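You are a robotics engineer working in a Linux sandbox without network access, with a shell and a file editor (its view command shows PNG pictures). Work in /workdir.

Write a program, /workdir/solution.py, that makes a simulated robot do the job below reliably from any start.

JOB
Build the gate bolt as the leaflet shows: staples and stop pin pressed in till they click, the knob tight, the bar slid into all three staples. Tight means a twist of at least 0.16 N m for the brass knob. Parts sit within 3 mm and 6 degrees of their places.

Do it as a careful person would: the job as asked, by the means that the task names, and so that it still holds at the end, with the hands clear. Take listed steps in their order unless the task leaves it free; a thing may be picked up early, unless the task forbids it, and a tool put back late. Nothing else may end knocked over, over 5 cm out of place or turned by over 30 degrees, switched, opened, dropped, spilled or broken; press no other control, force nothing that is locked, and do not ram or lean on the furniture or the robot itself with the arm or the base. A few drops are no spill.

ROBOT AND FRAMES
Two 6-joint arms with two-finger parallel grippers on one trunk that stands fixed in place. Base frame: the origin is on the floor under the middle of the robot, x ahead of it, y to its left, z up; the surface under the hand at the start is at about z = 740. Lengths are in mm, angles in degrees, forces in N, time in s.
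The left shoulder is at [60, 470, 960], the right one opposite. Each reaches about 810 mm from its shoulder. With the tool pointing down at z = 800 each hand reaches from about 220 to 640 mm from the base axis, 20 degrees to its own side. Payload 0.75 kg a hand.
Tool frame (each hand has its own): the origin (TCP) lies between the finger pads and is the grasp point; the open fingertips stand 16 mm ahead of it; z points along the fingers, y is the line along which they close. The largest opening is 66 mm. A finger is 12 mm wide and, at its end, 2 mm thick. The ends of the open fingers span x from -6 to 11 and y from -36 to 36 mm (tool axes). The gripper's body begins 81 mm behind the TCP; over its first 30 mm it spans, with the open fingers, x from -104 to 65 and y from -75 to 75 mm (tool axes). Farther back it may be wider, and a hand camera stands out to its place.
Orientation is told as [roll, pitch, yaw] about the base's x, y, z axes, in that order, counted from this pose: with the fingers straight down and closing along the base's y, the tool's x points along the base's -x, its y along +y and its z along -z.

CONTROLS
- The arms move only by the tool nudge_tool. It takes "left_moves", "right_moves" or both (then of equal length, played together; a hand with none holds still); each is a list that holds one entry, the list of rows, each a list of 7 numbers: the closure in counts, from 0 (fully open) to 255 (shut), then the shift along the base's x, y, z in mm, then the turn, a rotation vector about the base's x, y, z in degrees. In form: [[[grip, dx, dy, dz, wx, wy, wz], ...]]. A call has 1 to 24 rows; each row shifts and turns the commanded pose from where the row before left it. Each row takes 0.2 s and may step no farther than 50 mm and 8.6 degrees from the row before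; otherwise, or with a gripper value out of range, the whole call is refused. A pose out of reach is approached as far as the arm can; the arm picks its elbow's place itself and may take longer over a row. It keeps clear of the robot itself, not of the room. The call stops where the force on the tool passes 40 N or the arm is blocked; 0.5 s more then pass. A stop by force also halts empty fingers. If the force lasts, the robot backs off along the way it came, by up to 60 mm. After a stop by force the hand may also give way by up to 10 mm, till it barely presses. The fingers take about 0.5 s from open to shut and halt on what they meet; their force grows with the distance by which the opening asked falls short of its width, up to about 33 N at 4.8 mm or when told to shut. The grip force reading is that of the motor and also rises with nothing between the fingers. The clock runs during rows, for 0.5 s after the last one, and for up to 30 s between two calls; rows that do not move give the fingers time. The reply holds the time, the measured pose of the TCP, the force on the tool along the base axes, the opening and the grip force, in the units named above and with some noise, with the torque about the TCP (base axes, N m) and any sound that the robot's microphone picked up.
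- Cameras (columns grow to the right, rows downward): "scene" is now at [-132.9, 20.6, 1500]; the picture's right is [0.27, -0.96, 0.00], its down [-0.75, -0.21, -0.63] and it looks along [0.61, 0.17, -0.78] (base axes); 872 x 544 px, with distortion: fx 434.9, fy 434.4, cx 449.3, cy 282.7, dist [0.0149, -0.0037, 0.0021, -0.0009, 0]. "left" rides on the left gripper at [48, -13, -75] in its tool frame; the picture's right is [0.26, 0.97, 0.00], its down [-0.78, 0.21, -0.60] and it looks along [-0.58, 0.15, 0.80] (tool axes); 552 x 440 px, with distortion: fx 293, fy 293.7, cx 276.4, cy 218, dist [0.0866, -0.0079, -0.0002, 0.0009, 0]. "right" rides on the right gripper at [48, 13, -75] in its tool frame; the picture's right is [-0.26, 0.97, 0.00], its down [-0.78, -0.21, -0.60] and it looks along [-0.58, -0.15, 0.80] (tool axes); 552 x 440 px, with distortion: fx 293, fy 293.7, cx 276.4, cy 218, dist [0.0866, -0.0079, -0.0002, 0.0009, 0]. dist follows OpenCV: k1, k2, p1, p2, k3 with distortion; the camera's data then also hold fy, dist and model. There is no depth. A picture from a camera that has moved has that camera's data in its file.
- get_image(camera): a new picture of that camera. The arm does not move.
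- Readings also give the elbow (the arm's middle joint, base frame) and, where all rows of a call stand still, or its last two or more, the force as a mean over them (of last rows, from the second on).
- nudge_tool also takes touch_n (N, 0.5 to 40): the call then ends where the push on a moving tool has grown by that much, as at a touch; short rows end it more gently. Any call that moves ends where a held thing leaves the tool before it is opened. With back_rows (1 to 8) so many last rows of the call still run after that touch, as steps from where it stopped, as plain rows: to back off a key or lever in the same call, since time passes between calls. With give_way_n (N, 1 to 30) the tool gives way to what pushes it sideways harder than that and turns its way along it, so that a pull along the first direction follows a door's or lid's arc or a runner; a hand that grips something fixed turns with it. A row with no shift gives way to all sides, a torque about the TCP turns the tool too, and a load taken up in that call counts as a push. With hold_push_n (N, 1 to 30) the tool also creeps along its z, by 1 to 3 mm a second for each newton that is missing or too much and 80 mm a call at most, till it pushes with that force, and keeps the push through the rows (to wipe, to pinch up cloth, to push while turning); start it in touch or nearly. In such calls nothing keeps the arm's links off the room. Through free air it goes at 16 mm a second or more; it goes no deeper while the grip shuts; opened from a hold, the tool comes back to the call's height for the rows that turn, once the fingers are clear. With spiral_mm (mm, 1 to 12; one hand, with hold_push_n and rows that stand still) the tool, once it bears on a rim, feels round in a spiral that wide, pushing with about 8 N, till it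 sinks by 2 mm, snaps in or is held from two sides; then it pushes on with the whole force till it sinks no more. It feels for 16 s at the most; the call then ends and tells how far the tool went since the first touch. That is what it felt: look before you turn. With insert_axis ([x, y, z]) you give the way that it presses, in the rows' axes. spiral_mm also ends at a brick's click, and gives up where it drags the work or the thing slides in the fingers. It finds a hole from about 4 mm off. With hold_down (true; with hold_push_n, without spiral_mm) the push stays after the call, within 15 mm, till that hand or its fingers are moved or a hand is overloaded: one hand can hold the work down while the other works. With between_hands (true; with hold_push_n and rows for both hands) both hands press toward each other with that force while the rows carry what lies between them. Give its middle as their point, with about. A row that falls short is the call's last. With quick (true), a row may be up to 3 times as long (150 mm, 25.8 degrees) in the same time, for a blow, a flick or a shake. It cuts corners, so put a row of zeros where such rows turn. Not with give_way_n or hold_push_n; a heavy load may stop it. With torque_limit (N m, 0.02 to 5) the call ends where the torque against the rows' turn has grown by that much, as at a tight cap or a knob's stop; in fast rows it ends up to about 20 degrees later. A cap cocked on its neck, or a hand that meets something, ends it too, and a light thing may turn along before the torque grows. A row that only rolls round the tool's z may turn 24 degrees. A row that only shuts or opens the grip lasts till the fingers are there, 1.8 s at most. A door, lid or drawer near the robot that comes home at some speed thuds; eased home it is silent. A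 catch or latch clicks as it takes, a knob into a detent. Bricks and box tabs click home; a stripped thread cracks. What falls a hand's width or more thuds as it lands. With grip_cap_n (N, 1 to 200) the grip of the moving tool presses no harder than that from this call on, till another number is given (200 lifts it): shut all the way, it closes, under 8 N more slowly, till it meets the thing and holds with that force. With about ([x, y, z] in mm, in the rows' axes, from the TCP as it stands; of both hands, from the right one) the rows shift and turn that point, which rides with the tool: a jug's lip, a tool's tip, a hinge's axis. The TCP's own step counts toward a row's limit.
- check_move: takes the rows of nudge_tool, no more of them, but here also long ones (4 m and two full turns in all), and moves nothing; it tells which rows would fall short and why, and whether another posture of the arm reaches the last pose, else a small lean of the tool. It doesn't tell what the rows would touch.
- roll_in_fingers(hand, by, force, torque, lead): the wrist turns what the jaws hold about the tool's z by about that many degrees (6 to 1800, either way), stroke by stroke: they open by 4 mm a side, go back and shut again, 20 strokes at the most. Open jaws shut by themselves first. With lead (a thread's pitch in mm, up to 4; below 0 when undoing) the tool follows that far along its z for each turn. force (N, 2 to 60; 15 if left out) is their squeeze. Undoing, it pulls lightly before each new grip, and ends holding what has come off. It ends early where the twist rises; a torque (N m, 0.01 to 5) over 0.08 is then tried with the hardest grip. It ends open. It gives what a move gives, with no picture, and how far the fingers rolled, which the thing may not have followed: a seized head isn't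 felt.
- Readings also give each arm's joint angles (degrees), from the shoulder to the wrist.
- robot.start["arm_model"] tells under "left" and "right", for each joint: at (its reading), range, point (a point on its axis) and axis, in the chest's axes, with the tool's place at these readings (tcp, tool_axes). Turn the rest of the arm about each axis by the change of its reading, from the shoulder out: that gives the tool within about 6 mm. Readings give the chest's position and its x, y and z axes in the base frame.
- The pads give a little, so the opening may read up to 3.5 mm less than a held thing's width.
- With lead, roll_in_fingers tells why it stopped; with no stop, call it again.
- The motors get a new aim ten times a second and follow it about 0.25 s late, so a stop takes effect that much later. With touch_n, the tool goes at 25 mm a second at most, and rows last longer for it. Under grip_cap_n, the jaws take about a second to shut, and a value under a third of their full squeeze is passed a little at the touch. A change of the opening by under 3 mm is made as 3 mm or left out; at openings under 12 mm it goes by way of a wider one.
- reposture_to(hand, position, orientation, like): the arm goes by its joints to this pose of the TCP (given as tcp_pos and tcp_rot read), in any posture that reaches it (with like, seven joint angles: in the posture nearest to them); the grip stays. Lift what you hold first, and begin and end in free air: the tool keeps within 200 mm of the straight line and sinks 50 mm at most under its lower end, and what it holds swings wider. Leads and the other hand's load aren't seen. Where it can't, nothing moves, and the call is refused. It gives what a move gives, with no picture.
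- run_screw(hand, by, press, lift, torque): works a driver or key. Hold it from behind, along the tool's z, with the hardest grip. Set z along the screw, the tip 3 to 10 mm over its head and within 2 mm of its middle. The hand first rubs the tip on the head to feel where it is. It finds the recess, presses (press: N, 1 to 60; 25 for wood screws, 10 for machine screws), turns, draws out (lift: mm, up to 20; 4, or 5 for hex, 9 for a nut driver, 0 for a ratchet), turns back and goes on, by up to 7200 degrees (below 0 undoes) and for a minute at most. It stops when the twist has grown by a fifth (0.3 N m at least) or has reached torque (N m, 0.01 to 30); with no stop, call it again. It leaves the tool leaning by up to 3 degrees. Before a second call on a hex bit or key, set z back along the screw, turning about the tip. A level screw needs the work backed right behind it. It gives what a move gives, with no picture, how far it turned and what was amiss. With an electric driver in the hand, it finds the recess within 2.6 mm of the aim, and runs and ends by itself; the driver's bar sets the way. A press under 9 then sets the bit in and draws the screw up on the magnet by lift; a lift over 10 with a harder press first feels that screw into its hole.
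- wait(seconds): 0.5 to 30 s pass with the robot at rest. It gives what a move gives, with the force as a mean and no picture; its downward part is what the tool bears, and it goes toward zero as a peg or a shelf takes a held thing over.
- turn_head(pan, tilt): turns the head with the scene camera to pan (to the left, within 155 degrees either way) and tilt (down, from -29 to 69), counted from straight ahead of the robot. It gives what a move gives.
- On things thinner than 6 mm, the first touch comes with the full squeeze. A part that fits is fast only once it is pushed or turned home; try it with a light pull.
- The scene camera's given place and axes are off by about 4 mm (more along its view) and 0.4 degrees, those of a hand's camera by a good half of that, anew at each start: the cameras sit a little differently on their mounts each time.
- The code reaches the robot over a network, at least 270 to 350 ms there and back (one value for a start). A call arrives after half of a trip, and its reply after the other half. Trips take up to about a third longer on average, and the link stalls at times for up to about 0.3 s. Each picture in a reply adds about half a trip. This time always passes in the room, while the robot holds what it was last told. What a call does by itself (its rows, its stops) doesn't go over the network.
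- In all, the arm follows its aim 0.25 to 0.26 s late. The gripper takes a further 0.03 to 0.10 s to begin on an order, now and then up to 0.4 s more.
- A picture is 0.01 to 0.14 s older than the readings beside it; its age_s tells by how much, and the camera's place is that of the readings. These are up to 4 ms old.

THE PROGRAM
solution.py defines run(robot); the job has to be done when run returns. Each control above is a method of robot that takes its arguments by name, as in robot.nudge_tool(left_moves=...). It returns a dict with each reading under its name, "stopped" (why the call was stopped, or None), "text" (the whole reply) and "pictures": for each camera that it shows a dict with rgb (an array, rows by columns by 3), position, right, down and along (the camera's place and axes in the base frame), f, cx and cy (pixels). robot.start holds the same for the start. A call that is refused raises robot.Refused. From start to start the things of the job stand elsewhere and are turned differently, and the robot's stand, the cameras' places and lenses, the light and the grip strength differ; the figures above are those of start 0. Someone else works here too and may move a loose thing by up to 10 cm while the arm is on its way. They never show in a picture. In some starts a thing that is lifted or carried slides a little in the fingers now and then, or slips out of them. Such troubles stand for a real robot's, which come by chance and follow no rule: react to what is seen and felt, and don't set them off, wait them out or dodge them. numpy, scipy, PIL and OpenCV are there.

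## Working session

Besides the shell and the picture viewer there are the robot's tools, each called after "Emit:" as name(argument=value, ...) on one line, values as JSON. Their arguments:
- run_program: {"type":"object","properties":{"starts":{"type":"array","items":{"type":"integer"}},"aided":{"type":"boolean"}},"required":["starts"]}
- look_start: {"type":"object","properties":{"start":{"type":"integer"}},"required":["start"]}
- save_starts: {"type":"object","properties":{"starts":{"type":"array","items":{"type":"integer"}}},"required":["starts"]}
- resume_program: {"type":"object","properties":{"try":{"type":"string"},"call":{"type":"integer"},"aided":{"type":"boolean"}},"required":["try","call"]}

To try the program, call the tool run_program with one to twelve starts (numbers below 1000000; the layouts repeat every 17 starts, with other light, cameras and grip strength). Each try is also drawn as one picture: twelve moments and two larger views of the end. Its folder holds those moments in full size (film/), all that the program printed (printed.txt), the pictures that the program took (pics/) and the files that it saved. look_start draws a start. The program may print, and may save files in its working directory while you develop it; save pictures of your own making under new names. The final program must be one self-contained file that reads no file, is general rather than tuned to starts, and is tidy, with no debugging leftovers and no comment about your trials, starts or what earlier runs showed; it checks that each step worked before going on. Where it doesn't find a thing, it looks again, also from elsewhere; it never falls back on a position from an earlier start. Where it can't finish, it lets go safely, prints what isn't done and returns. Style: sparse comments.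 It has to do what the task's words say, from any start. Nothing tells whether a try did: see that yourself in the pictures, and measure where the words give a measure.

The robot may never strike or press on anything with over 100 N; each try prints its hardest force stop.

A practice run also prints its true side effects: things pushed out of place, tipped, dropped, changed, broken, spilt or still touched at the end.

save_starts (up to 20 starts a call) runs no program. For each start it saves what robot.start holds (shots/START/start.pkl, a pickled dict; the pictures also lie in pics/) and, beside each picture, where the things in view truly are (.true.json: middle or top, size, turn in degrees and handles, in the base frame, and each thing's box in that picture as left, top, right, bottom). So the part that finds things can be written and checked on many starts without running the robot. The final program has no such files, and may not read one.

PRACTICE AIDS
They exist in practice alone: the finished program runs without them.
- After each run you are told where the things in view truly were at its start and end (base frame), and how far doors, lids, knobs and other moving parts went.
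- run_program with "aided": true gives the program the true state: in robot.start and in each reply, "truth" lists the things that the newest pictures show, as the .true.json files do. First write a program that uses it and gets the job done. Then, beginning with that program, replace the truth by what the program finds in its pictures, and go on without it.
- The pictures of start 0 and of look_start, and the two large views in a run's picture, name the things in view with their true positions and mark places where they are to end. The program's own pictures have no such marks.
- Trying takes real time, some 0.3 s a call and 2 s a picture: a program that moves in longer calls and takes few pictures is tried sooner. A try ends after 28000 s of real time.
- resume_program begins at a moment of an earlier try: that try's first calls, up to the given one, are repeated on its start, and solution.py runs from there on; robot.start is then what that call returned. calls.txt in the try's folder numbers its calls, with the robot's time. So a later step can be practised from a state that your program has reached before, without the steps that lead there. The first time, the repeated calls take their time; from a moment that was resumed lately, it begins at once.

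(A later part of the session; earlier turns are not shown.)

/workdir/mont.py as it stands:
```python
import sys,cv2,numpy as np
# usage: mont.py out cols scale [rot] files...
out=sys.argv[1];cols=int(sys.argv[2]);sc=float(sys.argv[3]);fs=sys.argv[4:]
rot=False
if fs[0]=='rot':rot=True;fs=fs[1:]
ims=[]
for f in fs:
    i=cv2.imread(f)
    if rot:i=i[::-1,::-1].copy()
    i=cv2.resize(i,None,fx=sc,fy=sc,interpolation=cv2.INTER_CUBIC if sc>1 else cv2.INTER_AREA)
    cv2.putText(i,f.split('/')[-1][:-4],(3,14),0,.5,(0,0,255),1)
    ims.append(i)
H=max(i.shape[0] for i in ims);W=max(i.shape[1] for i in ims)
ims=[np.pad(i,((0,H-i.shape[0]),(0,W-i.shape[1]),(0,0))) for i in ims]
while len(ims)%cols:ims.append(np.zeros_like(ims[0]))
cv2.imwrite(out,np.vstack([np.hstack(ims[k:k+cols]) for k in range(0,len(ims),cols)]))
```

```bash
cd /workdir && ./L 024 'travel|send'
```

```text
resync [-0.01 -0.48 -0.25 0.08 0.01 -0.03]
150 > fetch staple[357 183 747] (@[-55. 0. 5.],@[-55. 0. 5.])
    150-151 open_to 66 o=63.7 
  150-153 locate left staple[363 183 747] 
      fit[5] s=0.60 n=103 d= [ 5.9 0. 0. 0. -0. -25.5]
  153-153 plan_mount staple[363 183 747] (@[-55. 0. 5.],@[-55. 0. 5.]) 
  153 > move staple[363 183 747]
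    153-153 plan_move staple[363 183 747] () => (left,grip(z[1. 0. 0.],o48,w1.00),@[351.6 191. 747. ]) 
    153 > pick left staple[363 183 747] grip(z[1. 0. 0.],o48,w1.00)
      153-154 open_to 48 o=47.7 
      156-156 confirm View staple[357 183 747] 
          fit[5] s=0.84 n=163 d= [-5.6 0.5 -0.2 0. 0. -0.9]
      156-157 settle @[367.3 180.1 768.1] 1.50 3 => True miss [ 0. -1.4 -0.1 -0.1 0.1 0.3] F[1.3, -1.4, -0.8] 
      157-158 settle @[367.3 180.1 758.1] 1.00 0.70 => True miss [-0.4 -0.1 -0.5 -0.1 -0.1 -0.3] F[0.3, -1.1, -1.3] 
      158-159 open_to 0 o=31.0 
    153-160 pick 
    160 > put_down left @[351.6 191. 747. ]
      161-162 settle @[345.6 180.7 763.7] 2 => True miss [ 0. -0.7 -0.3 -0.1 0. -0. ] F[-1.3, 0.7, -0.9] 
      162-168 lower @[345.6 180.7 758.7] => 2.15 miss [ 0.1 0. -2.4 -0.3 -0.4 -0. ] F[-4.4, 4.4, -0.9] 
      168-169 open_to 40.00 o=40.0 
    160-170 put_down 
  153-170 move 
    170-171 open_to 66 o=65.9 
  170-173 locate left staple[351 190 747] 
      fit[5] s=0.75 n=103 d= [ 0.8 -0.3 -0. -0. 0. -23.8]
  173-173 plan_mount staple[351 190 747] (@[-55. 0. 5.],@[-55. 0. 5.]) => (grip(z[ 0.77 0. -0.64],o48,w1.00),@[-55. 0. 5.]) 
  173 > pick left staple[351 190 747] grip(z[ 0.77 0. -0.64],o48,w1.00)
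    173-174 open_to 48 o=48.0 
    176-176 confirm View staple[352 191 747] 
        fit[5] s=0.67 n=136 d= [ 0.2 1.1 -0.2 0. -0. -0.7]
    176-177 settle @[341.2 172.6 767. ] 1.50 3 => True miss [ 0.2 -0.6 -0.6 0.2 0. -0.1] F[0.7, -0.5, -1.5] 
    177-181 settle @[341.2 172.6 757. ] 1.00 0.70 => False miss [-0.5 1.8 0.3 0.3 -0.2 0.3] F[2.1, -4.8, -3.1] 
    181-182 open_to 0 o=31.0 
  173-183 pick 
150-183 fetch => @[-55. 0. 5.] 
183 > insert @[-55. 0. 5.] 16 12 7
  185-186 settle @[522.1 205.5 822.2] 2 3 => True miss [-0.7 -0.6 0.9 -0.1 -0.2 -0.3] F[5.5, -0.6, -3.3] 
  186-187 sight 
      fit[5] s=0.93 n=148 d= [ 0. 0.2 1.1 -1.1 0.1 -0.4]
      fit[32] s=0.91 n=188 d= [-0.2 0.5 0.1 0. -0.1 0. ]
  187-193 settle @[521.7 205.3 814.4] 0.70 1.50 [23. 0. 32.1] => True miss [ 0.7 0.2 -0.1 -0.1 -0.3 -0. ] F[-2.6, 1.2, -0.8] 
  193-199 lower @[521.7 205.3 802.4] [23. 0. 32.1] => 0.21 miss [-0.3 -0.5 -0.3 -0.2 -0.3 -0.3] F[-4.7, 0.4, -1.4] 
183-199 insert 
199-200 open_to 40.00 o=40.0 
201 > press [520.7 196. 792.7]
  201-202 open_to 0 o=0.0 
  203-204 settle @[517.7 194.3 812.9] 0.90 1.50 [ 3.5 0. 16.2] => True miss [-0.3 -0.3 -0.4 0.1 0. 0. ] F[4.9, -1.7, -1.7] 
      *** 206 ['heard: snap'] None
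201-208 press => (791.10,(heard: snap)) 
TRUTH [('oak show board', [514.0, 141.0, 758.0], -97.0, 0, [740.0, 777.0]), ('guide staple', [520.0, 195.0, 774.0], 83.0, 0, [757.0, 792.0]), ('guide staple', [573.0, -25
=== ck staple-55 209
209 > fetch staple[314 8 747] (@[35. 0. 5.],@[35. 0. 5.])
    209-210 open_to 66 o=65.9 
  209-212 locate left staple[316 8 747] 
      fit[5] s=0.56 n=102 d= [2.2 0.1 0. 0. 0. 4.8]
  212-212 plan_mount staple[316 8 747] (@[35. 0. 5.],@[35. 0. 5.]) 
  212 > move staple[316 8 747]
    212-212 plan_move staple[316 8 747] () => (left,grip(z[1. 0. 0.],o48,w1.00),@[322.4 21. 747. ]) 
    212 > pick left staple[316 8 747] grip(z[1. 0. 0.],o48,w1.00)
      212-213 open_to 48 o=48.0 
      216-216 confirm View staple[316 8 747] 
          fit[5] s=0.72 n=143 d= [ 0.1 -0.3 0. 0. 0. -0.5]
      216-217 settle @[314.3 10.6 768.3] 1.50 3 => True miss [-0.6 -0.9 0.6 -0.1 0.2 0. ] F[3.6, -4.9, -2.0] 
      217-220 settle @[314.3 10.6 758.3] 1.00 0.70 => True miss [-0.2 0.4 0. 0.1 -0. 0.1] F[0.9, -0.3, -2.2] 
      220-221 open_to 0 o=31.0 
    212-222 pick 
    222 > put_down left @[322.4 21. 747. ]
      223-224 settle @[324.5 24.6 763.2] 2 => True miss [ 0.1 0.4 0.2 0.2 0. -0.1] F[-1.0, 1.7, -1.6] 
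      224-227 lower @[324.5 24.6 758.2] => 0.27 miss [ 0.3 0.4 -0.5 0.1 -0. -0.1] F[-1.5, 3.5, -2.1] 
      227-228 open_to 39.70 o=39.7 
    222-229 put_down 
  212-229 move 
    229-230 open_to 66 o=65.9 
  229-232 locate left staple[323 22 747] 
      fit[5] s=0.50 n=102 d= [ 0.6 0.8 0. 0. -0. -0.9]
  232-232 plan_mount staple[323 22 747] (@[35. 0. 5.],@[35. 0. 5.]) => (grip(z[ 0.77 0. -0.64],o48,w1.00),@[35. 0. 5.]) 
  232 > pick left staple[323 22 747] grip(z[ 0.77 0. -0.64],o48,w1.00)
    232-233 open_to 48 o=47.7 
    236-236 confirm View staple[323 22 747] 
        fit[5] s=0.62 n=131 d= [-0.1 -0.5 -0.1 0. -0. 1.8]
    236-237 settle @[333.3 40.3 767.1] 1.50 3 => True miss [-0.8 -0.2 0.1 -0. 0.1 0.1] F[3.4, -2.6, -0.3] 
    237-240 settle @[333.3 40.3 757.1] 1.00 0.70 => True miss [-0.7 -0.1 -0.3 0.2 0.5 0.2] F[2.9, -2.2, -1.7] 
    240-241 open_to 0 o=31.0 
  232-242 pick 
209-242 fetch => @[35. 0. 5.] 
242 > insert @[35. 0. 5.] 16 12 7
  244-245 settle @[511.6 117. 821.4] 2 3 => True miss [ 0.8 0.2 0.3 0.1 -0.1 0.2] F[-1.9, 0.3, -2.0] 
  245-246 sight 
      fit[5] s=0.88 n=151 d= [ 0.1 0.5 -0.1 0.8 -0.3 -0.4]
      fit[37] s=0.90 n=169 d= [ 0.1 -0.2 0. -0. -0. 0.1]
  246-248 settle @[511.7 116.6 814.4] 0.70 1.50 [23.4 0.1 32.2] => True miss [ 0.6 0.1 0. -0.3 0.1 0.1] F[3.2, -1.5, -2.3] 
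  248-255 lower @[511.7 116.6 802.4] [23.4 0.1 32.2] => -0.80 miss [-0.1 -0.5 0.8 0.2 -0.1 -0.1] F[-3.6, 2.5, -0.3] 
242-255 insert 
255-256 open_to 40.00 o=40.0 
257 > press [510.6 106.4 792.7]
  257-258 open_to 0 o=0.0 
  259-261 settle @[507.6 104.6 812.9] 0.90 1.50 [ 3.5 -0. 16.2] => True miss [-0.2 0.7 1. 0.3 -0. 0. ] F[-1.5, 0.3, -1.2] 
      *** 262 ['heard: snap'] None
257-264 press => (791.11,(heard: snap)) 
TRUTH [('oak show board', [514.0, 141.0, 758.0], -97.0, 0, [740.0, 777.0]), ('guide staple', [520.0, 195.0, 774.0], 83.0, 0, [757.0, 792.0]), ('guide staple', [573.0, -25
=== ck staple35 265
265 > fetch staple[ 573 -258 747] (@[102. 0. 5.],@[102. 0. 5.])
  265-269 locate right staple[ 577 -257 747] 
      fit[5] s=0.75 n=107 d= [ 4.6 1. 0. 0. 0. -21.3]
  269-269 plan_mount staple[ 577 -257 747] (@[102. 0. 5.],@[102. 0. 5.]) 
  269 > move staple[ 577 -257 747]
    269-269 plan_move staple[ 577 -257 747] () => (right,grip(z[1. 0. 0.],o48,w1.00),@[379. -7.1 747. ]) 
    269 > pick right staple[ 577 -257 747] grip(z[1. 0. 0.],o48,w1.00)
      269-270 open_to 48 o=48.0 
      272-272 confirm View staple[ 577 -256 747] 
          fit[5] s=0.69 n=141 d= [-0.3 0.2 -0.1 -0. 0. -0.1]
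      272-273 settle @[ 573.8 -256.6 768.1] 1.50 3 => True miss [-0.9 0.4 1.3 -0.1 0.1 0.5] F[-4.4, -1.2, -0.2] 
      273-277 settle @[ 573.8 -256.6 758.1] 1.00 0.70 => False miss [-1.4 -0.6 -0.4 -0.4 0.4 0.1] F[0.7, 1.1, 0.0] 
      277-278 open_to 0 o=30.7 
    269-279 pick 
    279 > put_down right @[379. -7.1 747. ]
      280-282 settle @[379. -3.9 763.6] 2 => True miss [-0.9 0.9 0.7 0.3 -0.3 0.3] F[0.7, 1.8, -1.5] 
      282-289 lower @[379. -3.9 758.6] => 0.90 miss [ 0.1 -0.3 -0.9 -0.2 -0.5 0.2] F[-3.8, -4.4, -1.3] 
      289-290 open_to 39.70 o=39.7 
    279-291 put_down 
  269-291 move 
    293-294 open_to 66 o=65.6 
  291-296 locate left staple[379 -6 747] 
      fit[5] s=0.76 n=107 d= [ -0.3 -0.4 -0. 0. -0. -25.8]
  296-296 plan_mount staple[379 -6 747] (@[102. 0. 5.],@[102. 0. 5.]) => (grip(z[ 0.77 0. -0.64],o48,w1.00),@[102. 0. 5.]) 
  296 > pick left staple[379 -6 747] grip(z[ 0.77 0. -0.64],o48,w1.00)
    296-297 open_to 48 o=48.6 
    299-299 confirm View staple[379 -6 747] 
        fit[5] s=0.61 n=131 d= [-0.3 0.3 -0. 0. -0. 0.9]
    299-300 settle @[378.7 15.3 767.2] 1.50 3 => True miss [-0.7 -0.5 1.7 -0.1 -0.1 -0. ] F[1.1, -0.8, -2.7] 
    300-302 settle @[378.7 15.3 757.2] 1.00 0.70 => True miss [ 0.8 0.6 -0.5 0.4 -0.3 0.2] F[-0.3, 0.3, 0.0] 
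    302-303 open_to 0 o=31.0 
  296-304 pick 
265-304 fetch => @[102. 0. 5.] cpu1.7
304 > insert @[102. 0. 5.] 16 12 7
      *** 305 [] stopped in row 17 (left hand): the held thing left the tool; the commanded pose is now the measured one
304-305 insert => !! the left arm was stopped: stopped in row 17 (left hand): the held thing left the tool; the commanded pose is now the measured one 
```

```bash
cd /workdir && ls runs | tail -3 && ls runs/024_start0/*.pkl | grep ck_
python mont.py v/a.png 3 0.7 runs/024_start0/f0187_sight0.jpg runs/024_start0/f0246_sight0.jpg runs/024_start0/f0299_confirm0.jpg; grep travel runs/024_start0/log.txt | tail -3 | cut -c1-250
```

```text
022_start33
023_start0
024_start0
runs/024_start0/ck_staple-55.pkl
runs/024_start0/ck_staple35.pkl
    294-295 travel @[393.9  13.1 849. ]  => None q[46. 48. 60. 24. 72. 33.] t617.4 
    297-298 travel @[379.4  15.  795.2]  => None q[46. 39. 93. 58. 31. 85.] t625.1 
  304-305 travel @[504.2  50.3 838.5]  => !! the left arm was stopped: stopped in row 17 (left hand): the held thing left the tool; the commanded pose is now the measured one q[40. 40. 81. 54. 44.  1.] t640.1 
```

View /workdir/v/a.png

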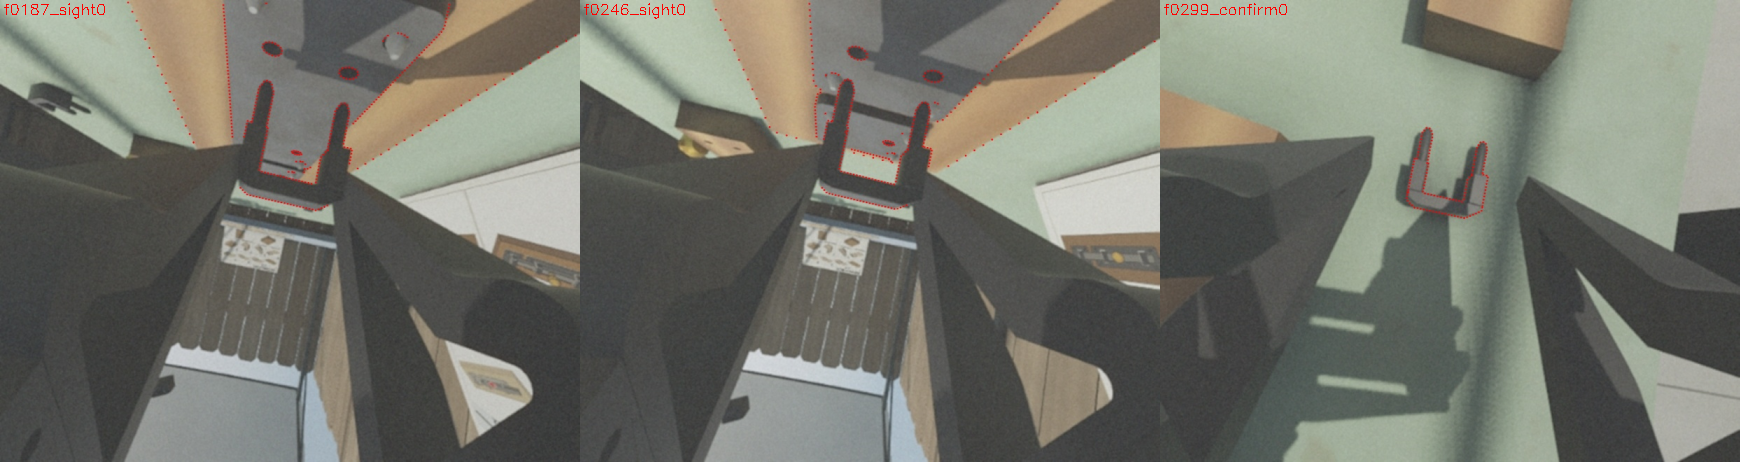

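```bash
cd /workdir && wc -l src/*.py dev.py && cat src/a_geom.py src/b_shapes.py
```

```text
  143 src/a_geom.py
   67 src/b_shapes.py
  193 src/c_vision.py
   81 src/d_calib.py
  197 src/e_arm.py
  117 src/f_room.py
  116 src/h_find.py
  232 src/j_job.py
  160 dev.py
 1306 total
import collections
import copy
import functools
import itertools
import math

import cv2
import numpy as np
from numpy.linalg import inv, norm, solve
from scipy.spatial.transform import Rotation

RAD = np.pi / 180
EX, EY, EZ = np.eye(3)
TABLE = 740.0


# Poses are 4x4 matrices; lengths in mm, angles in degrees.

def rot(v):
    return cv2.Rodrigues(np.asarray(v, float) * RAD)[0]


def rotvec(R):
    s = np.array([R[2, 1] - R[1, 2], R[0, 2] - R[2, 0], R[1, 0] - R[0, 1]]) / 2
    c, n = (R[0, 0] + R[1, 1] + R[2, 2] - 1) / 2, norm(s)
    if c < -0.99:
        return Rotation.from_matrix(R[:3, :3]).as_rotvec() / RAD
    return s * (np.arctan2(n, c) / n if n > 1e-12 else 1) / RAD


def pose(p=(0, 0, 0), r=(0, 0, 0)):
    M = np.eye(4)
    M[:3, :3] = r if np.ndim(r) == 2 else rot(r)
    M[:3, 3] = p
    return M


def turn(x=0, y=0, z=0):
    return pose(r=(x, y, z))


def shift(x=0, y=0, z=0):
    return pose((x, y, z))


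def twist(x):
    return pose(x[:3], x[3:])


def untwist(M):
    return np.r_[M[:3, 3], rotvec(M)]


def apply(M, X):
    return np.asarray(X, float) @ M[:3, :3].T + M[:3, 3]


def skew(v):
    return np.array([[0, -v[2], v[1]], [v[2], 0, -v[0]], [-v[1], v[0], 0]])


def adjoint(M):
    A = np.zeros((6, 6))
    A[:3, :3] = A[3:, 3:] = M[:3, :3]
    A[:3, 3:] = skew(M[:3, 3]) @ M[:3, :3] * RAD
    return A


def heading(v):
    return np.arctan2(v[1], v[0]) / RAD


def wrap(a, period=360):
    return (a + period / 2) % period - period / 2


def angle(a, b):
    return np.arccos(np.clip(a @ b / norm(a) / norm(b), -1, 1)) / RAD


def gap(A, B):
    return norm(A[:3, 3] - B[:3, 3]), norm(rotvec(A[:3, :3].T @ B[:3, :3]))


def between(A, B, t):
    return pose(A[:3, 3] + t * (B[:3, 3] - A[:3, 3]), rot(t * rotvec(B[:3, :3] @ A[:3, :3].T)) @ A[:3, :3])


SIDE = {'left': -1, 'right': 1}
DOWN = turn(y=180)
UPPER, FORE, HAND = np.hypot(60, 300), 300.0, 199.7
CRANK = np.arctan2(60, 300) / RAD
FLANGE = pose((HAND, 0, 0), (0, 90, 0))
MOUNT = {'left': twist([47.7, -12.6, -75.25, -31.15, -23.99, 72.42]),
         'right': twist([47.7, 12.6, -75.25, -25.68, -33.36, 100.8])}


def shoulder(hand):
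    return np.array([60, -470.0 * SIDE[hand], 960])


def forward(hand, q):
    """The tool's pose, and the point and axis of each joint."""
    s = SIDE[hand]
    M, points, axes = np.eye(4), [], []
    links = (shoulder(hand), (0, 0, 0), (60, 0, 300), (FORE, 0, 0), (0, 0, 0), (0, 0, 0))
    for link, axis, a in zip(links, (s * EZ, EY, EY, s * EX, EY, s * EX), q - np.array([0, 0, 90, 0, 0, 0])):
        M = M @ pose(link, axis * a)
        points.append(M[:3, 3])
        axes.append(M[:3, :3] @ axis)
    return M @ FLANGE, np.array(points), np.array(axes)


def jacobian(hand, q):
    M, points, axes = forward(hand, q)
    return np.c_[np.cross(axes, M[:3, 3] - points) * RAD, axes].T


def inverse(hand, M):
    s = SIDE[hand]
    (xx, yx, zx, px), (xy, yy, zy, py), (xz, yz, zz, pz) = M[:3].tolist()
    wx, wy, wz = px - HAND * zx - 60, py - HAND * zy + 470 * s, pz - HAND * zz - 960
    d = math.hypot(wx, wy, wz)
    if not 60 < d < UPPER + FORE:
        return None
    waist = math.atan2(wy, wx)
    lift = math.asin(wz / d) + math.acos((UPPER ** 2 + d * d - FORE ** 2) / (2 * UPPER * d))
    elbow = math.pi - math.acos((UPPER ** 2 + FORE ** 2 - d * d) / (2 * UPPER * FORE))
    cw, sw, cp, sp = math.cos(waist), math.sin(waist), math.cos(elbow - lift), math.sin(elbow - lift)
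    along = lambda x, y, z: cp * (cw * x + sw * y) - sp * z
    roll = math.atan2(cw * zy - sw * zx, -sp * (cw * zx + sw * zy) - cp * zz)
    return np.array([s * waist, (90 - CRANK) * RAD - lift, elbow + CRANK * RAD, s * roll,
                     math.acos(max(-1, min(1, along(zx, zy, zz)))), s * math.atan2(along(yx, yy, yz), -along(xx, xy, xz))]) / RAD


def joints_at(hand, M, q):
    """The joint angles near q that give the pose M."""
    scale = np.array([1, 1, 1, 3, 3, 3])
    for _ in range(3):
        A, J = forward(hand, q)[0], jacobian(hand, q) * scale[:, None]
        miss = np.r_[M[:3, 3] - A[:3, 3], rotvec(M[:3, :3] @ A[:3, :3].T)] * scale
        q = q + solve(J.T @ J + 0.01 * np.eye(6), J.T @ miss)
    return q


# A shape is a list of convex pieces: (corner points, material).

def box(x0, x1, y0, y1, z0, z1):
    return np.array(list(itertools.product((x0, x1), (y0, y1), (z0, z1))), float)


def lathe(x, y, profile, n=16):
    a = np.arange(n) * 2 * np.pi / n
    return np.array([[x + r * np.cos(t), y + r * np.sin(t), z] for r, z in profile for t in a])


def placed(shape, M):
    return [(apply(M, X), material) for X, material in shape]


def plate(half, peg_x, leg_xs):
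    slab = np.concatenate([lathe(x, y, [(5, 0), (5, 5)]) for x in (5 - half, half - 5) for y in (-22, 22)])
    return ([(slab, 'metal')] + [(lathe(x, y, [(3.35, 5)]), 'hole') for x in (-peg_x, peg_x) for y in (-PEG_Y, PEG_Y)]
            + [(lathe(x, y, [(3.1, 5)]), 'hole') for x in leg_xs for y in (-LEG_Y, LEG_Y)])


BOARD_H = 28.0
PIN_X, STAPLE_X, LEG_Y = -125.0, (-55.0, 35.0, 102.0), 12.6
PEG_X, PEG_Y = (-73.0, 53.0, 85.0, 119.0), 19.0
BOARD = ([(box(-150, 150, -58, 58, -26.8, 0), 'wood'), (lathe(PIN_X, 0, [(3.1, 0)]), 'hole')]
         + [(lathe(x, y, [(2.62, 0)]), 'hole') for x in STAPLE_X for y in (-LEG_Y, LEG_Y)]
         + [(lathe(x, y, [(3, 0), (3, 4.7), (1.3, 8.6)]), 'metal') for x in PEG_X for y in (-PEG_Y, PEG_Y)])
BACK, KEEPER = plate(75, 63, (-45, 45)), plate(26, 17, (0,))
BORE_X = -18.0
BAR = [(np.r_[box(-95, 87, -9, 9, 6, 6), box(95, 95, -5.5, 5.5, 3.2, 3.2)], 'steel'), (lathe(BORE_X, 0, [(3.8, 6)]), 'hole'),
       (box(-95, 87, -9, 9, -6, 6), 'unseen'), (box(87, 95, -5.5, 5.5, -3.2, 3.2), 'unseen')]
STAPLE = ([(np.r_[box(-7, 7, -16, 16, 13.2, 15.4), box(-7, 7, -12, 12, 18.2, 18.2)], 'metal')]
          + [(box(-7, 7, 10 * s, 16 * s, 0, 13.2), 'metal') for s in (1, -1)]
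          + [(lathe(0, y, [(2.33, 0), (2.33, -13.6), (1.2, -16)]), 'metal') for y in (-LEG_Y, LEG_Y)])
KNOB = [(lathe(0, 0, [(3.5, 32.6), (9.2, 30.9), (13.4, 25.9), (13.4, 16.2), (5.6, 10)], 24), 'brass'),
        (lathe(0, 0, [(5.6, 10), (5.6, 5)]), 'brass'), (lathe(0, 0, [(5.6, 5), (7.8, 2.3), (7.8, 0)]), 'brass'),
        (lathe(0, 0, [(2.85, 0), (2.85, -7)]), 'metal')]
PIN = [(lathe(0, 0, [(5, 22), (8, 18.5), (8, 0)]), 'metal'), (lathe(0, 0, [(2.85, 0), (2.85, -9.5), (1.4, -12)]), 'metal')]
REST = ([(box(-108, 108, y - 6, y + 6, 0, 14), 'wood') for y in (-56, -15, 15, 56)]
        + [(box(x - 8, x + 8, -56, 56, 0, 5), 'wood') for x in (-60, 60)])
RACK = ([(box(-120, 120, -28, 28, 0, 24), 'wood'), (lathe(50, 0, [(3.9, 24)]), 'hole'), (lathe(98, 0, [(5, 24)]), 'hole')]
        + [(lathe(x, y, [(3.55, 24)]), 'hole') for x in (-95, -45, 5) for y in (-LEG_Y, LEG_Y)])

# The gripper, in the tool's frame. TIP lies between the ends of the fingers.
TIP = np.array([3.5, 0, 16.2])
BLADE = np.r_[box(-1.4, 8.4, -0.1, 2, 16.2, 16.2), box(-24.7, -24.7, 6.4, 27.6, -48, -48), box(20, 20, 7.2, 27.6, -42, -42)]
KNUCKLE = np.r_[lathe(17.3, -50.5, [(10.9, 8.2), (10.9, 25.5)])[:, [0, 2, 1]], box(-28, 20, 7, 25.5, -70, -48)]


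def fingers(opening, pieces=(BLADE, KNUCKLE)):
    return [(X * [1, s, 1] + [0, s * opening / 2, 0], 'metal') for s in (1, -1) for X in pieces]


def lattice(x0, x1, y0, y1, z0, z1, step=16):
    axes = [np.linspace(a, b, int(np.ceil((b - a) / step)) + 1) for a, b in ((x0, x1), (y0, y1), (z0, z1))]
    X = np.array(list(itertools.product(*axes)))
    return X[((X == X.min(0)) | (X == X.max(0))).any(1)]


BODY = np.concatenate([lattice(-24, 24, -75, 75, -100, -72), lattice(-38, 32, -36, 36, -140, -84, 24), lattice(-34, 34, -34, 34, -240, -150, 34)]
                      + [lattice(x, x, -27, 27, z, z) for x, z in ((38, -78), (52, -70), (65, -82), (52, -95), (-55, -100),
                                                                   (-70, -92), (-85, -84), (-104, -96), (-104, -112), (-80, -135))])
FINGER = np.concatenate([BLADE[[0, 2, 4, 6]] + (BLADE[[8, 10, 16, 18]] - BLADE[[0, 2, 4, 6]]) * t for t in (0, 0.08, 0.17, 0.3, 0.45, 0.6, 0.8, 1)]
                        + [box(-27, 28, 8, 26, -56, -56)[::2]])
FINGER = np.r_[FINGER, (FINGER[1::4] + FINGER[3::4]) / 2]
```

```bash
cd /workdir && cat src/c_vision.py src/d_calib.py
```

```text
UNMIX = inv(np.array([[-0.14, 0.33], [-0.17, -0.42]]))


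class View:
    """A picture, its material maps and its camera. `eye` is the camera's pose in the frame that fits refer to."""

    def __init__(self, picture):
        self.rgb = picture['rgb']
        u, _, vt = np.linalg.svd(np.array([picture['right'], picture['down'], picture['along']], float).T)
        self.told = self.eye = pose(picture['position'], u @ vt)
        self.K = np.array([[picture['f'], 0, picture['cx']], [0, picture.get('fy', picture['f']), picture['cy']], [0, 0, 1]])
        self.dist = np.array(picture.get('dist', np.zeros(5)), float)
        self.size = self.rgb.shape[:2]
        self.hidden = np.zeros(self.size, np.uint8)
        image = cv2.GaussianBlur(self.rgb.astype(np.float32), (0, 0), 0.8)
        level = image.mean(2)
        dark, dim = np.percentile(level[::3, ::3], (2, 18))
        grey = image[level <= dim][::5]
        self.image = (image / np.median(grey / (grey.mean(1, keepdims=True) + 1e-3), 0)).astype(np.float32)
        log = np.log(np.maximum(self.image - 0.55 * dark, 0.2 * dark + 1))
        red, blue, light = log[..., 0] - log[..., 1], log[..., 2] - log[..., 1], log.mean(2)
        green = np.clip(UNMIX[0, 0] * red + UNMIX[0, 1] * blue, 0, 1.2)
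        wood = np.clip(UNMIX[1, 0] * red + UNMIX[1, 1] * blue, 0, 1.2)
        metal = np.clip(1 - green - wood, 0, 1)
        maps = {'green': green, 'wood': np.minimum(wood, 1), 'steel': metal, 'metal': metal - 0.6 * light,
                'hole': 0.4 * metal - 1.2 * light, 'brass': np.clip(-blue - 0.3, 0, 0.6) * 1.6, 'light': light}
        self.maps = {name: m.astype(np.float32) for name, m in maps.items()}

    def seen_from(self, eye):
        view = copy.copy(self)
        view.eye = eye
        return view

    def pixels(self, X):
        x, y = X[..., 0] / X[..., 2], X[..., 1] / X[..., 2]
        k1, k2, p1, p2, k3 = self.dist
        r = np.minimum(x * x + y * y, 3)
        f = 1 + r * (k1 + r * (k2 + r * k3))
        return np.stack([(x * f + 2 * p1 * x * y + p2 * (r + 2 * x * x)) * self.K[0, 0] + self.K[0, 2],
                         (y * f + 2 * p2 * x * y + p1 * (r + 2 * y * y)) * self.K[1, 1] + self.K[1, 2]], -1)

    def project(self, X):
        return self.pixels(apply(inv(self.eye), X))

    def on_level(self, uv, z):
        n = cv2.undistortPoints(np.array(uv, float).reshape(-1, 1, 2), self.K, self.dist)[:, 0]
        rays = np.c_[n, np.ones(len(n))] @ self.eye[:3, :3].T
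        return self.eye[:3, 3] + rays * ((z - self.eye[2, 3]) / rays[:, 2])[:, None]

    def rim(self, X, spacing=3.0):
        """Points along the outline of a convex piece: in the camera's frame, as pixels, and their outward normals."""
        X = apply(inv(self.eye), X)
        front = X[:, 2] >= 12
        if not front.any():
            return None
        if not front.all():
            a, b = X[front][:, None], X[~front][None]
            X = np.r_[X[front], (a + (b - a) * ((a[..., 2] - 12) / (a[..., 2] - b[..., 2]))[..., None]).reshape(-1, 3)]
        flat = X[:, :2] / X[:, 2:]
        hull = cv2.convexHull(flat.astype(np.float32), returnPoints=False)[:, 0]
        if len(hull) < 3:
            return None
        after = np.r_[hull[1:], hull[0]]
        length = norm(flat[after] - flat[hull], axis=1) * self.K[0, 0] + 1e-9
        ends = np.r_[0, np.cumsum(length)]
        count = int(np.clip(ends[-1] / spacing, 10, 900))
        along = (np.arange(count) + 0.5) * ends[-1] / count
        i = np.searchsorted(ends, along) - 1
        a, b, t = X[hull[i]], X[after[i]], (along - ends[i]) / length[i]
        t = t * a[:, 2] / (t * a[:, 2] + (1 - t) * b[:, 2])
        points = a + (b - a) * t[:, None]
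        uv = self.pixels(points)
        tangent = self.pixels(points + 0.002 * (b - a)) - uv
        tangent /= norm(tangent, axis=1, keepdims=True) + 1e-12
        return points, uv, tangent[:, ::-1] * [1, -1]

    def mask(self, shape, grow=0):
        mask = np.zeros(self.size, np.uint8)
        for X, _ in shape:
            rim = self.rim(X, 2.0)
            if rim:
                paint(mask, rim[1])
        return cv2.dilate(mask, np.ones((2 * grow + 1,) * 2, np.uint8)) if grow else mask

    def without(self, shape, grow=2):
        view = copy.copy(self)
        view.hidden = self.hidden | self.mask(shape, grow)
        return view

    def outline(self, shape, M):
        """The points of a shape's outline that can show as edges, and the piece that each belongs to."""
        rims = [(k, m, self.rim(apply(M, X), 6.0 if m == 'wood' else 3.0)) for k, (X, m) in enumerate(shape) if m != 'unseen']
        rims = [r for r in rims if r[2]]
        masks = {}
        for _, material, rim in rims:
            paint(masks.setdefault(material, np.zeros(self.size, np.uint8)), rim[1])
        found = [(np.zeros((0, 3)), np.zeros((0, 2)), np.zeros((0, 2)), np.zeros(0, int))]
        for material, mask in masks.items():
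            points, uv, normal, piece = map(np.concatenate, zip(*[(*rim, [k] * len(rim[0])) for k, m, rim in rims if m == material]))
            outside = uv + 2 * normal
            bad = covered(mask, outside) | covered(self.hidden, uv) | covered(self.hidden, outside)
            bad |= norm(points[:, :2], axis=1) > 1.25 * points[:, 2]
            solids = [X for X, m in shape if m not in (material, 'hole')]
            if solids:
                camera = inv(M) @ self.eye
                bad[~bad] = shaded(camera[:3, 3], apply(camera, points[~bad]), solids)
            found.append((points[~bad], uv[~bad], normal[~bad], piece[~bad]))
        return [np.concatenate(column) for column in zip(*found)]

    def edges(self, materials, uv, normal, reach):
        """How far along its normal each outline point finds its edge, and how strong that is."""
        step = 0.5 if reach < 8 else 1.0
        half = int(round(1.5 / step))
        pad = half + int(3 / step)
        along = np.arange(-int(reach / step) - pad, int(reach / step) + pad + 1) * step
        grid = uv[:, None] + normal[:, None] * along[:, None]
        profile = np.zeros(grid.shape[:2], np.float32)
        for material in set(materials):
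            profile[materials == material] = sample(self.maps[material], grid[materials == material])
        drop = profile[:, pad - half:-pad - half] - profile[:, pad + half:-pad + half]
        best = np.argmax(np.minimum(drop, 0.5 + 0.2 * drop) * np.exp(-0.5 * (along[pad:-pad] / reach) ** 2), 1)
        rows = np.arange(len(best))
        strength, best = drop[rows, best], best + pad
        if step == 1:
            return along[best], strength
        colour = sample(self.image, grid)[rows[:, None], best[:, None] + np.arange(-6, 7)]
        change = colour[:, 9:12].mean(1) - colour[:, 1:4].mean(1)
        slope = np.einsum('nkc,nc->nk', colour[:, 2:] - colour[:, :-2], change)
        k = np.argmax(slope[:, 1:-1] * np.exp(-0.5 * (np.arange(-4, 5) / 5) ** 2), 1) + 1
        a, b, c = slope[rows, k - 1], slope[rows, k], slope[rows, k + 1]
        return along[best] + step * (k - 5 + np.clip(0.5 * (a - c) / np.minimum(a - 2 * b + c, -1e-6), -1, 1)), strength


def sample(image, uv):
    uv = uv.astype(np.float32)
    return cv2.remap(image, uv[..., 0], uv[..., 1], cv2.INTER_LINEAR, borderMode=cv2.BORDER_REPLICATE)


def paint(mask, uv, value=1):
    cv2.fillPoly(mask, [np.round(np.clip(uv, -3000, 3000) * 8).astype(np.int32)], value, shift=3)


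def covered(mask, uv):
    height, width = mask.shape
    u, v = np.round(uv).astype(int).T
    return (u < 2) | (u > width - 3) | (v < 2) | (v > height - 3) | (mask[v.clip(0, height - 1), u.clip(0, width - 1)] > 0)


def shaded(eye, X, solids):
    """Which points lie behind or within one of the solids, each taken as a box."""
    lo, hi = np.array([S.min(0) for S in solids]) + 0.2, np.array([S.max(0) for S in solids]) - 0.2
    rate = 1 / (X - eye + 1e-9)[:, None]
    a, b = (lo - eye) * rate, (hi - eye) * rate
    return (np.minimum(a, b).max(2).clip(0) < np.maximum(a, b).min(2).clip(None, 1)).any(1)


def nudged(M, x):
    return pose(M[:3, 3] + x[:3], rot(x[3:]) @ M[:3, :3])


Fit = collections.namedtuple('Fit', 'pose score count weight detail')
WIDE, NEAR, FINE = (30, 20, 12, 7, 5, 3, 2), (12, 7, 5, 3, 2), (5, 3, 2)


def fit(views, shape, guess, spread, reaches=NEAR, start=None):
    """Aligns a shape's outline with the edges in the views. `spread` is the doubt about the guess: shifts, then turns."""
    M = guess if start is None else start
    prior = np.diag(1 / np.square(spread)) if np.ndim(spread) == 1 else inv(spread)
    materials = np.array([material for _, material in shape])
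    for reach in reaches:
        rows = []
        for view in views:
            points, uv, normal, piece = view.outline(shape, M)
            if len(points):
                pull = np.stack([((view.pixels(points + 0.01 * e) - uv) * normal).sum(1) * 100 for e in np.eye(3)], 1)
                pull = pull @ view.eye[:3, :3].T
                lever = apply(view.eye, points) - M[:3, 3]
                rows.append((np.c_[pull, np.cross(lever, pull) * RAD], *view.edges(materials[piece], uv, normal, reach), piece, points))
        if sum(len(row[1]) for row in rows) < 8:
            return Fit(M, 0.0, 0, np.zeros((6, 6)), None)
        J, offset, strength, piece, points = [np.concatenate(column) for column in zip(*rows)]
        trust = np.clip((strength - 0.08) / 0.25, 0, 1)
        moved, x = np.r_[M[:3, 3] - guess[:3, 3], rotvec(M[:3, :3] @ guess[:3, :3].T)], np.zeros(6)
        for scale in np.maximum(reach * np.array([1.5, 1, 0.6, 0.4, 0.4]), 0.8):
            w = trust / (1 + ((offset - J @ x) / scale) ** 2) ** 2 / max(scale, 1.5) ** 2
            weight = (J.T * w) @ J
            x = solve(weight + prior, (J.T * w) @ offset - prior @ moved)
        M = nudged(M, x)
    miss = offset - J @ x
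    return Fit(M, float(np.mean(trust * (abs(miss) < 1.2))), len(miss), weight,
               dict(J=J, miss=miss, w=w, piece=piece, points=points, good=trust * (abs(miss) < 1.2)))


ARM_DOUBT = np.array([1.5, 0.6, 0.7, 4, 2, 2.5] + [2, 2, 2.5, 0.3, 0.3, 0.3] + [3, 3, 3, 0.3, 0.3, 0.4])
HEAD_DOUBT = np.array([4, 4, 8, 0.5, 0.5, 0.5])
ON_TABLE = np.array([60, 60, 0.3, 0.05, 0.05, 20])
SIGHT_NOISE = np.diag([0.35, 0.35, 0.35, 0.08, 0.08, 0.08]) ** 2


class Calibration:
    """Joint zeros, camera mounts and arm bases, estimated together from all sightings of things that lie still."""

    def __init__(self):
        self.where = {'left': slice(0, 18), 'right': slice(18, 36), 'scene': slice(36, 42)}
        self.doubt = np.r_[ARM_DOUBT, ARM_DOUBT, HEAD_DOUBT]
        self.x = np.zeros(42)
        self.cov = np.diag(self.doubt ** 2)
        self.marks, self.sightings = [], []
        self.place_bases()

    def of(self, camera):
        return self.x[self.where[camera]]

    def place_bases(self):
        self.base = {hand: pose(shoulder(hand)) @ twist(self.of(hand)[12:]) @ pose(-shoulder(hand)) for hand in SIDE}
        self.unbase = {hand: inv(M) for hand, M in self.base.items()}

    def mount(self, hand):
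        return MOUNT[hand] @ twist(self.of(hand)[6:12])

    def eye(self, camera, state):
        """The camera's true pose for its joint angles or told pose, and how that twists with the calibration."""
        if camera == 'scene':
            E = state @ twist(self.of(camera))
            return E, adjoint(E)
        M, points, axes = forward(camera, state + self.of(camera)[:6])
        E = self.base[camera] @ M @ self.mount(camera)
        return E, np.c_[np.c_[np.cross(points, axes) * RAD, axes].T, adjoint(E), adjoint(pose(shoulder(camera)))]

    def new_mark(self, M):
        self.marks.append(M)
        self.x = np.r_[self.x, np.zeros(6)]
        self.doubt = np.r_[self.doubt, ON_TABLE]
        self.cov = np.block([[self.cov, np.zeros((len(self.cov), 6))], [np.zeros((6, len(self.cov))), np.diag(ON_TABLE ** 2)]])
        return len(self.marks) - 1

    def mark(self, k):
        return self.marks[k] @ twist(self.x[42 + 6 * k:48 + 6 * k])

    def link(self, camera, state, k):
        E, J = self.eye(camera, state)
        M = self.mark(k)
        row = np.zeros((6, len(self.x)))
        row[:, self.where[camera]] = -adjoint(inv(M)) @ J
        row[:, 42 + 6 * k:48 + 6 * k] = np.eye(6)
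        return inv(E) @ M, row

    def expect(self, view, k):
        """The covariance of where mark k appears in this view, as shifts and turns along the room's axes."""
        row = self.link(view.camera, view.state, k)[1]
        A = adjoint(pose(r=self.mark(k)[:3, :3]))
        return A @ (row @ self.cov @ row.T + SIGHT_NOISE) @ A.T

    def add(self, view, k, found):
        A = adjoint(pose(r=found.pose[:3, :3]))
        noise = inv(A.T @ found.weight @ A + 1e-6 * np.eye(6)) + SIGHT_NOISE
        self.sightings.append((view.camera, view.state, k, inv(view.eye) @ found.pose, inv(noise)))
        self.update()

    def update(self):
        for round_ in range(4):
            H = np.diag(1 / self.doubt ** 2)
            g = H @ self.x
            for camera, state, k, seen, weight in self.sightings:
                expected, row = self.link(camera, state, k)
                miss = untwist(inv(seen) @ expected)
                w = weight / (1 + miss @ weight @ miss / 25 if round_ > 1 else 1)
                H += row.T @ w @ row
                g += row.T @ w @ miss
            self.cov = inv(H)
            self.x = self.x - self.cov @ g
            self.place_bases()
```

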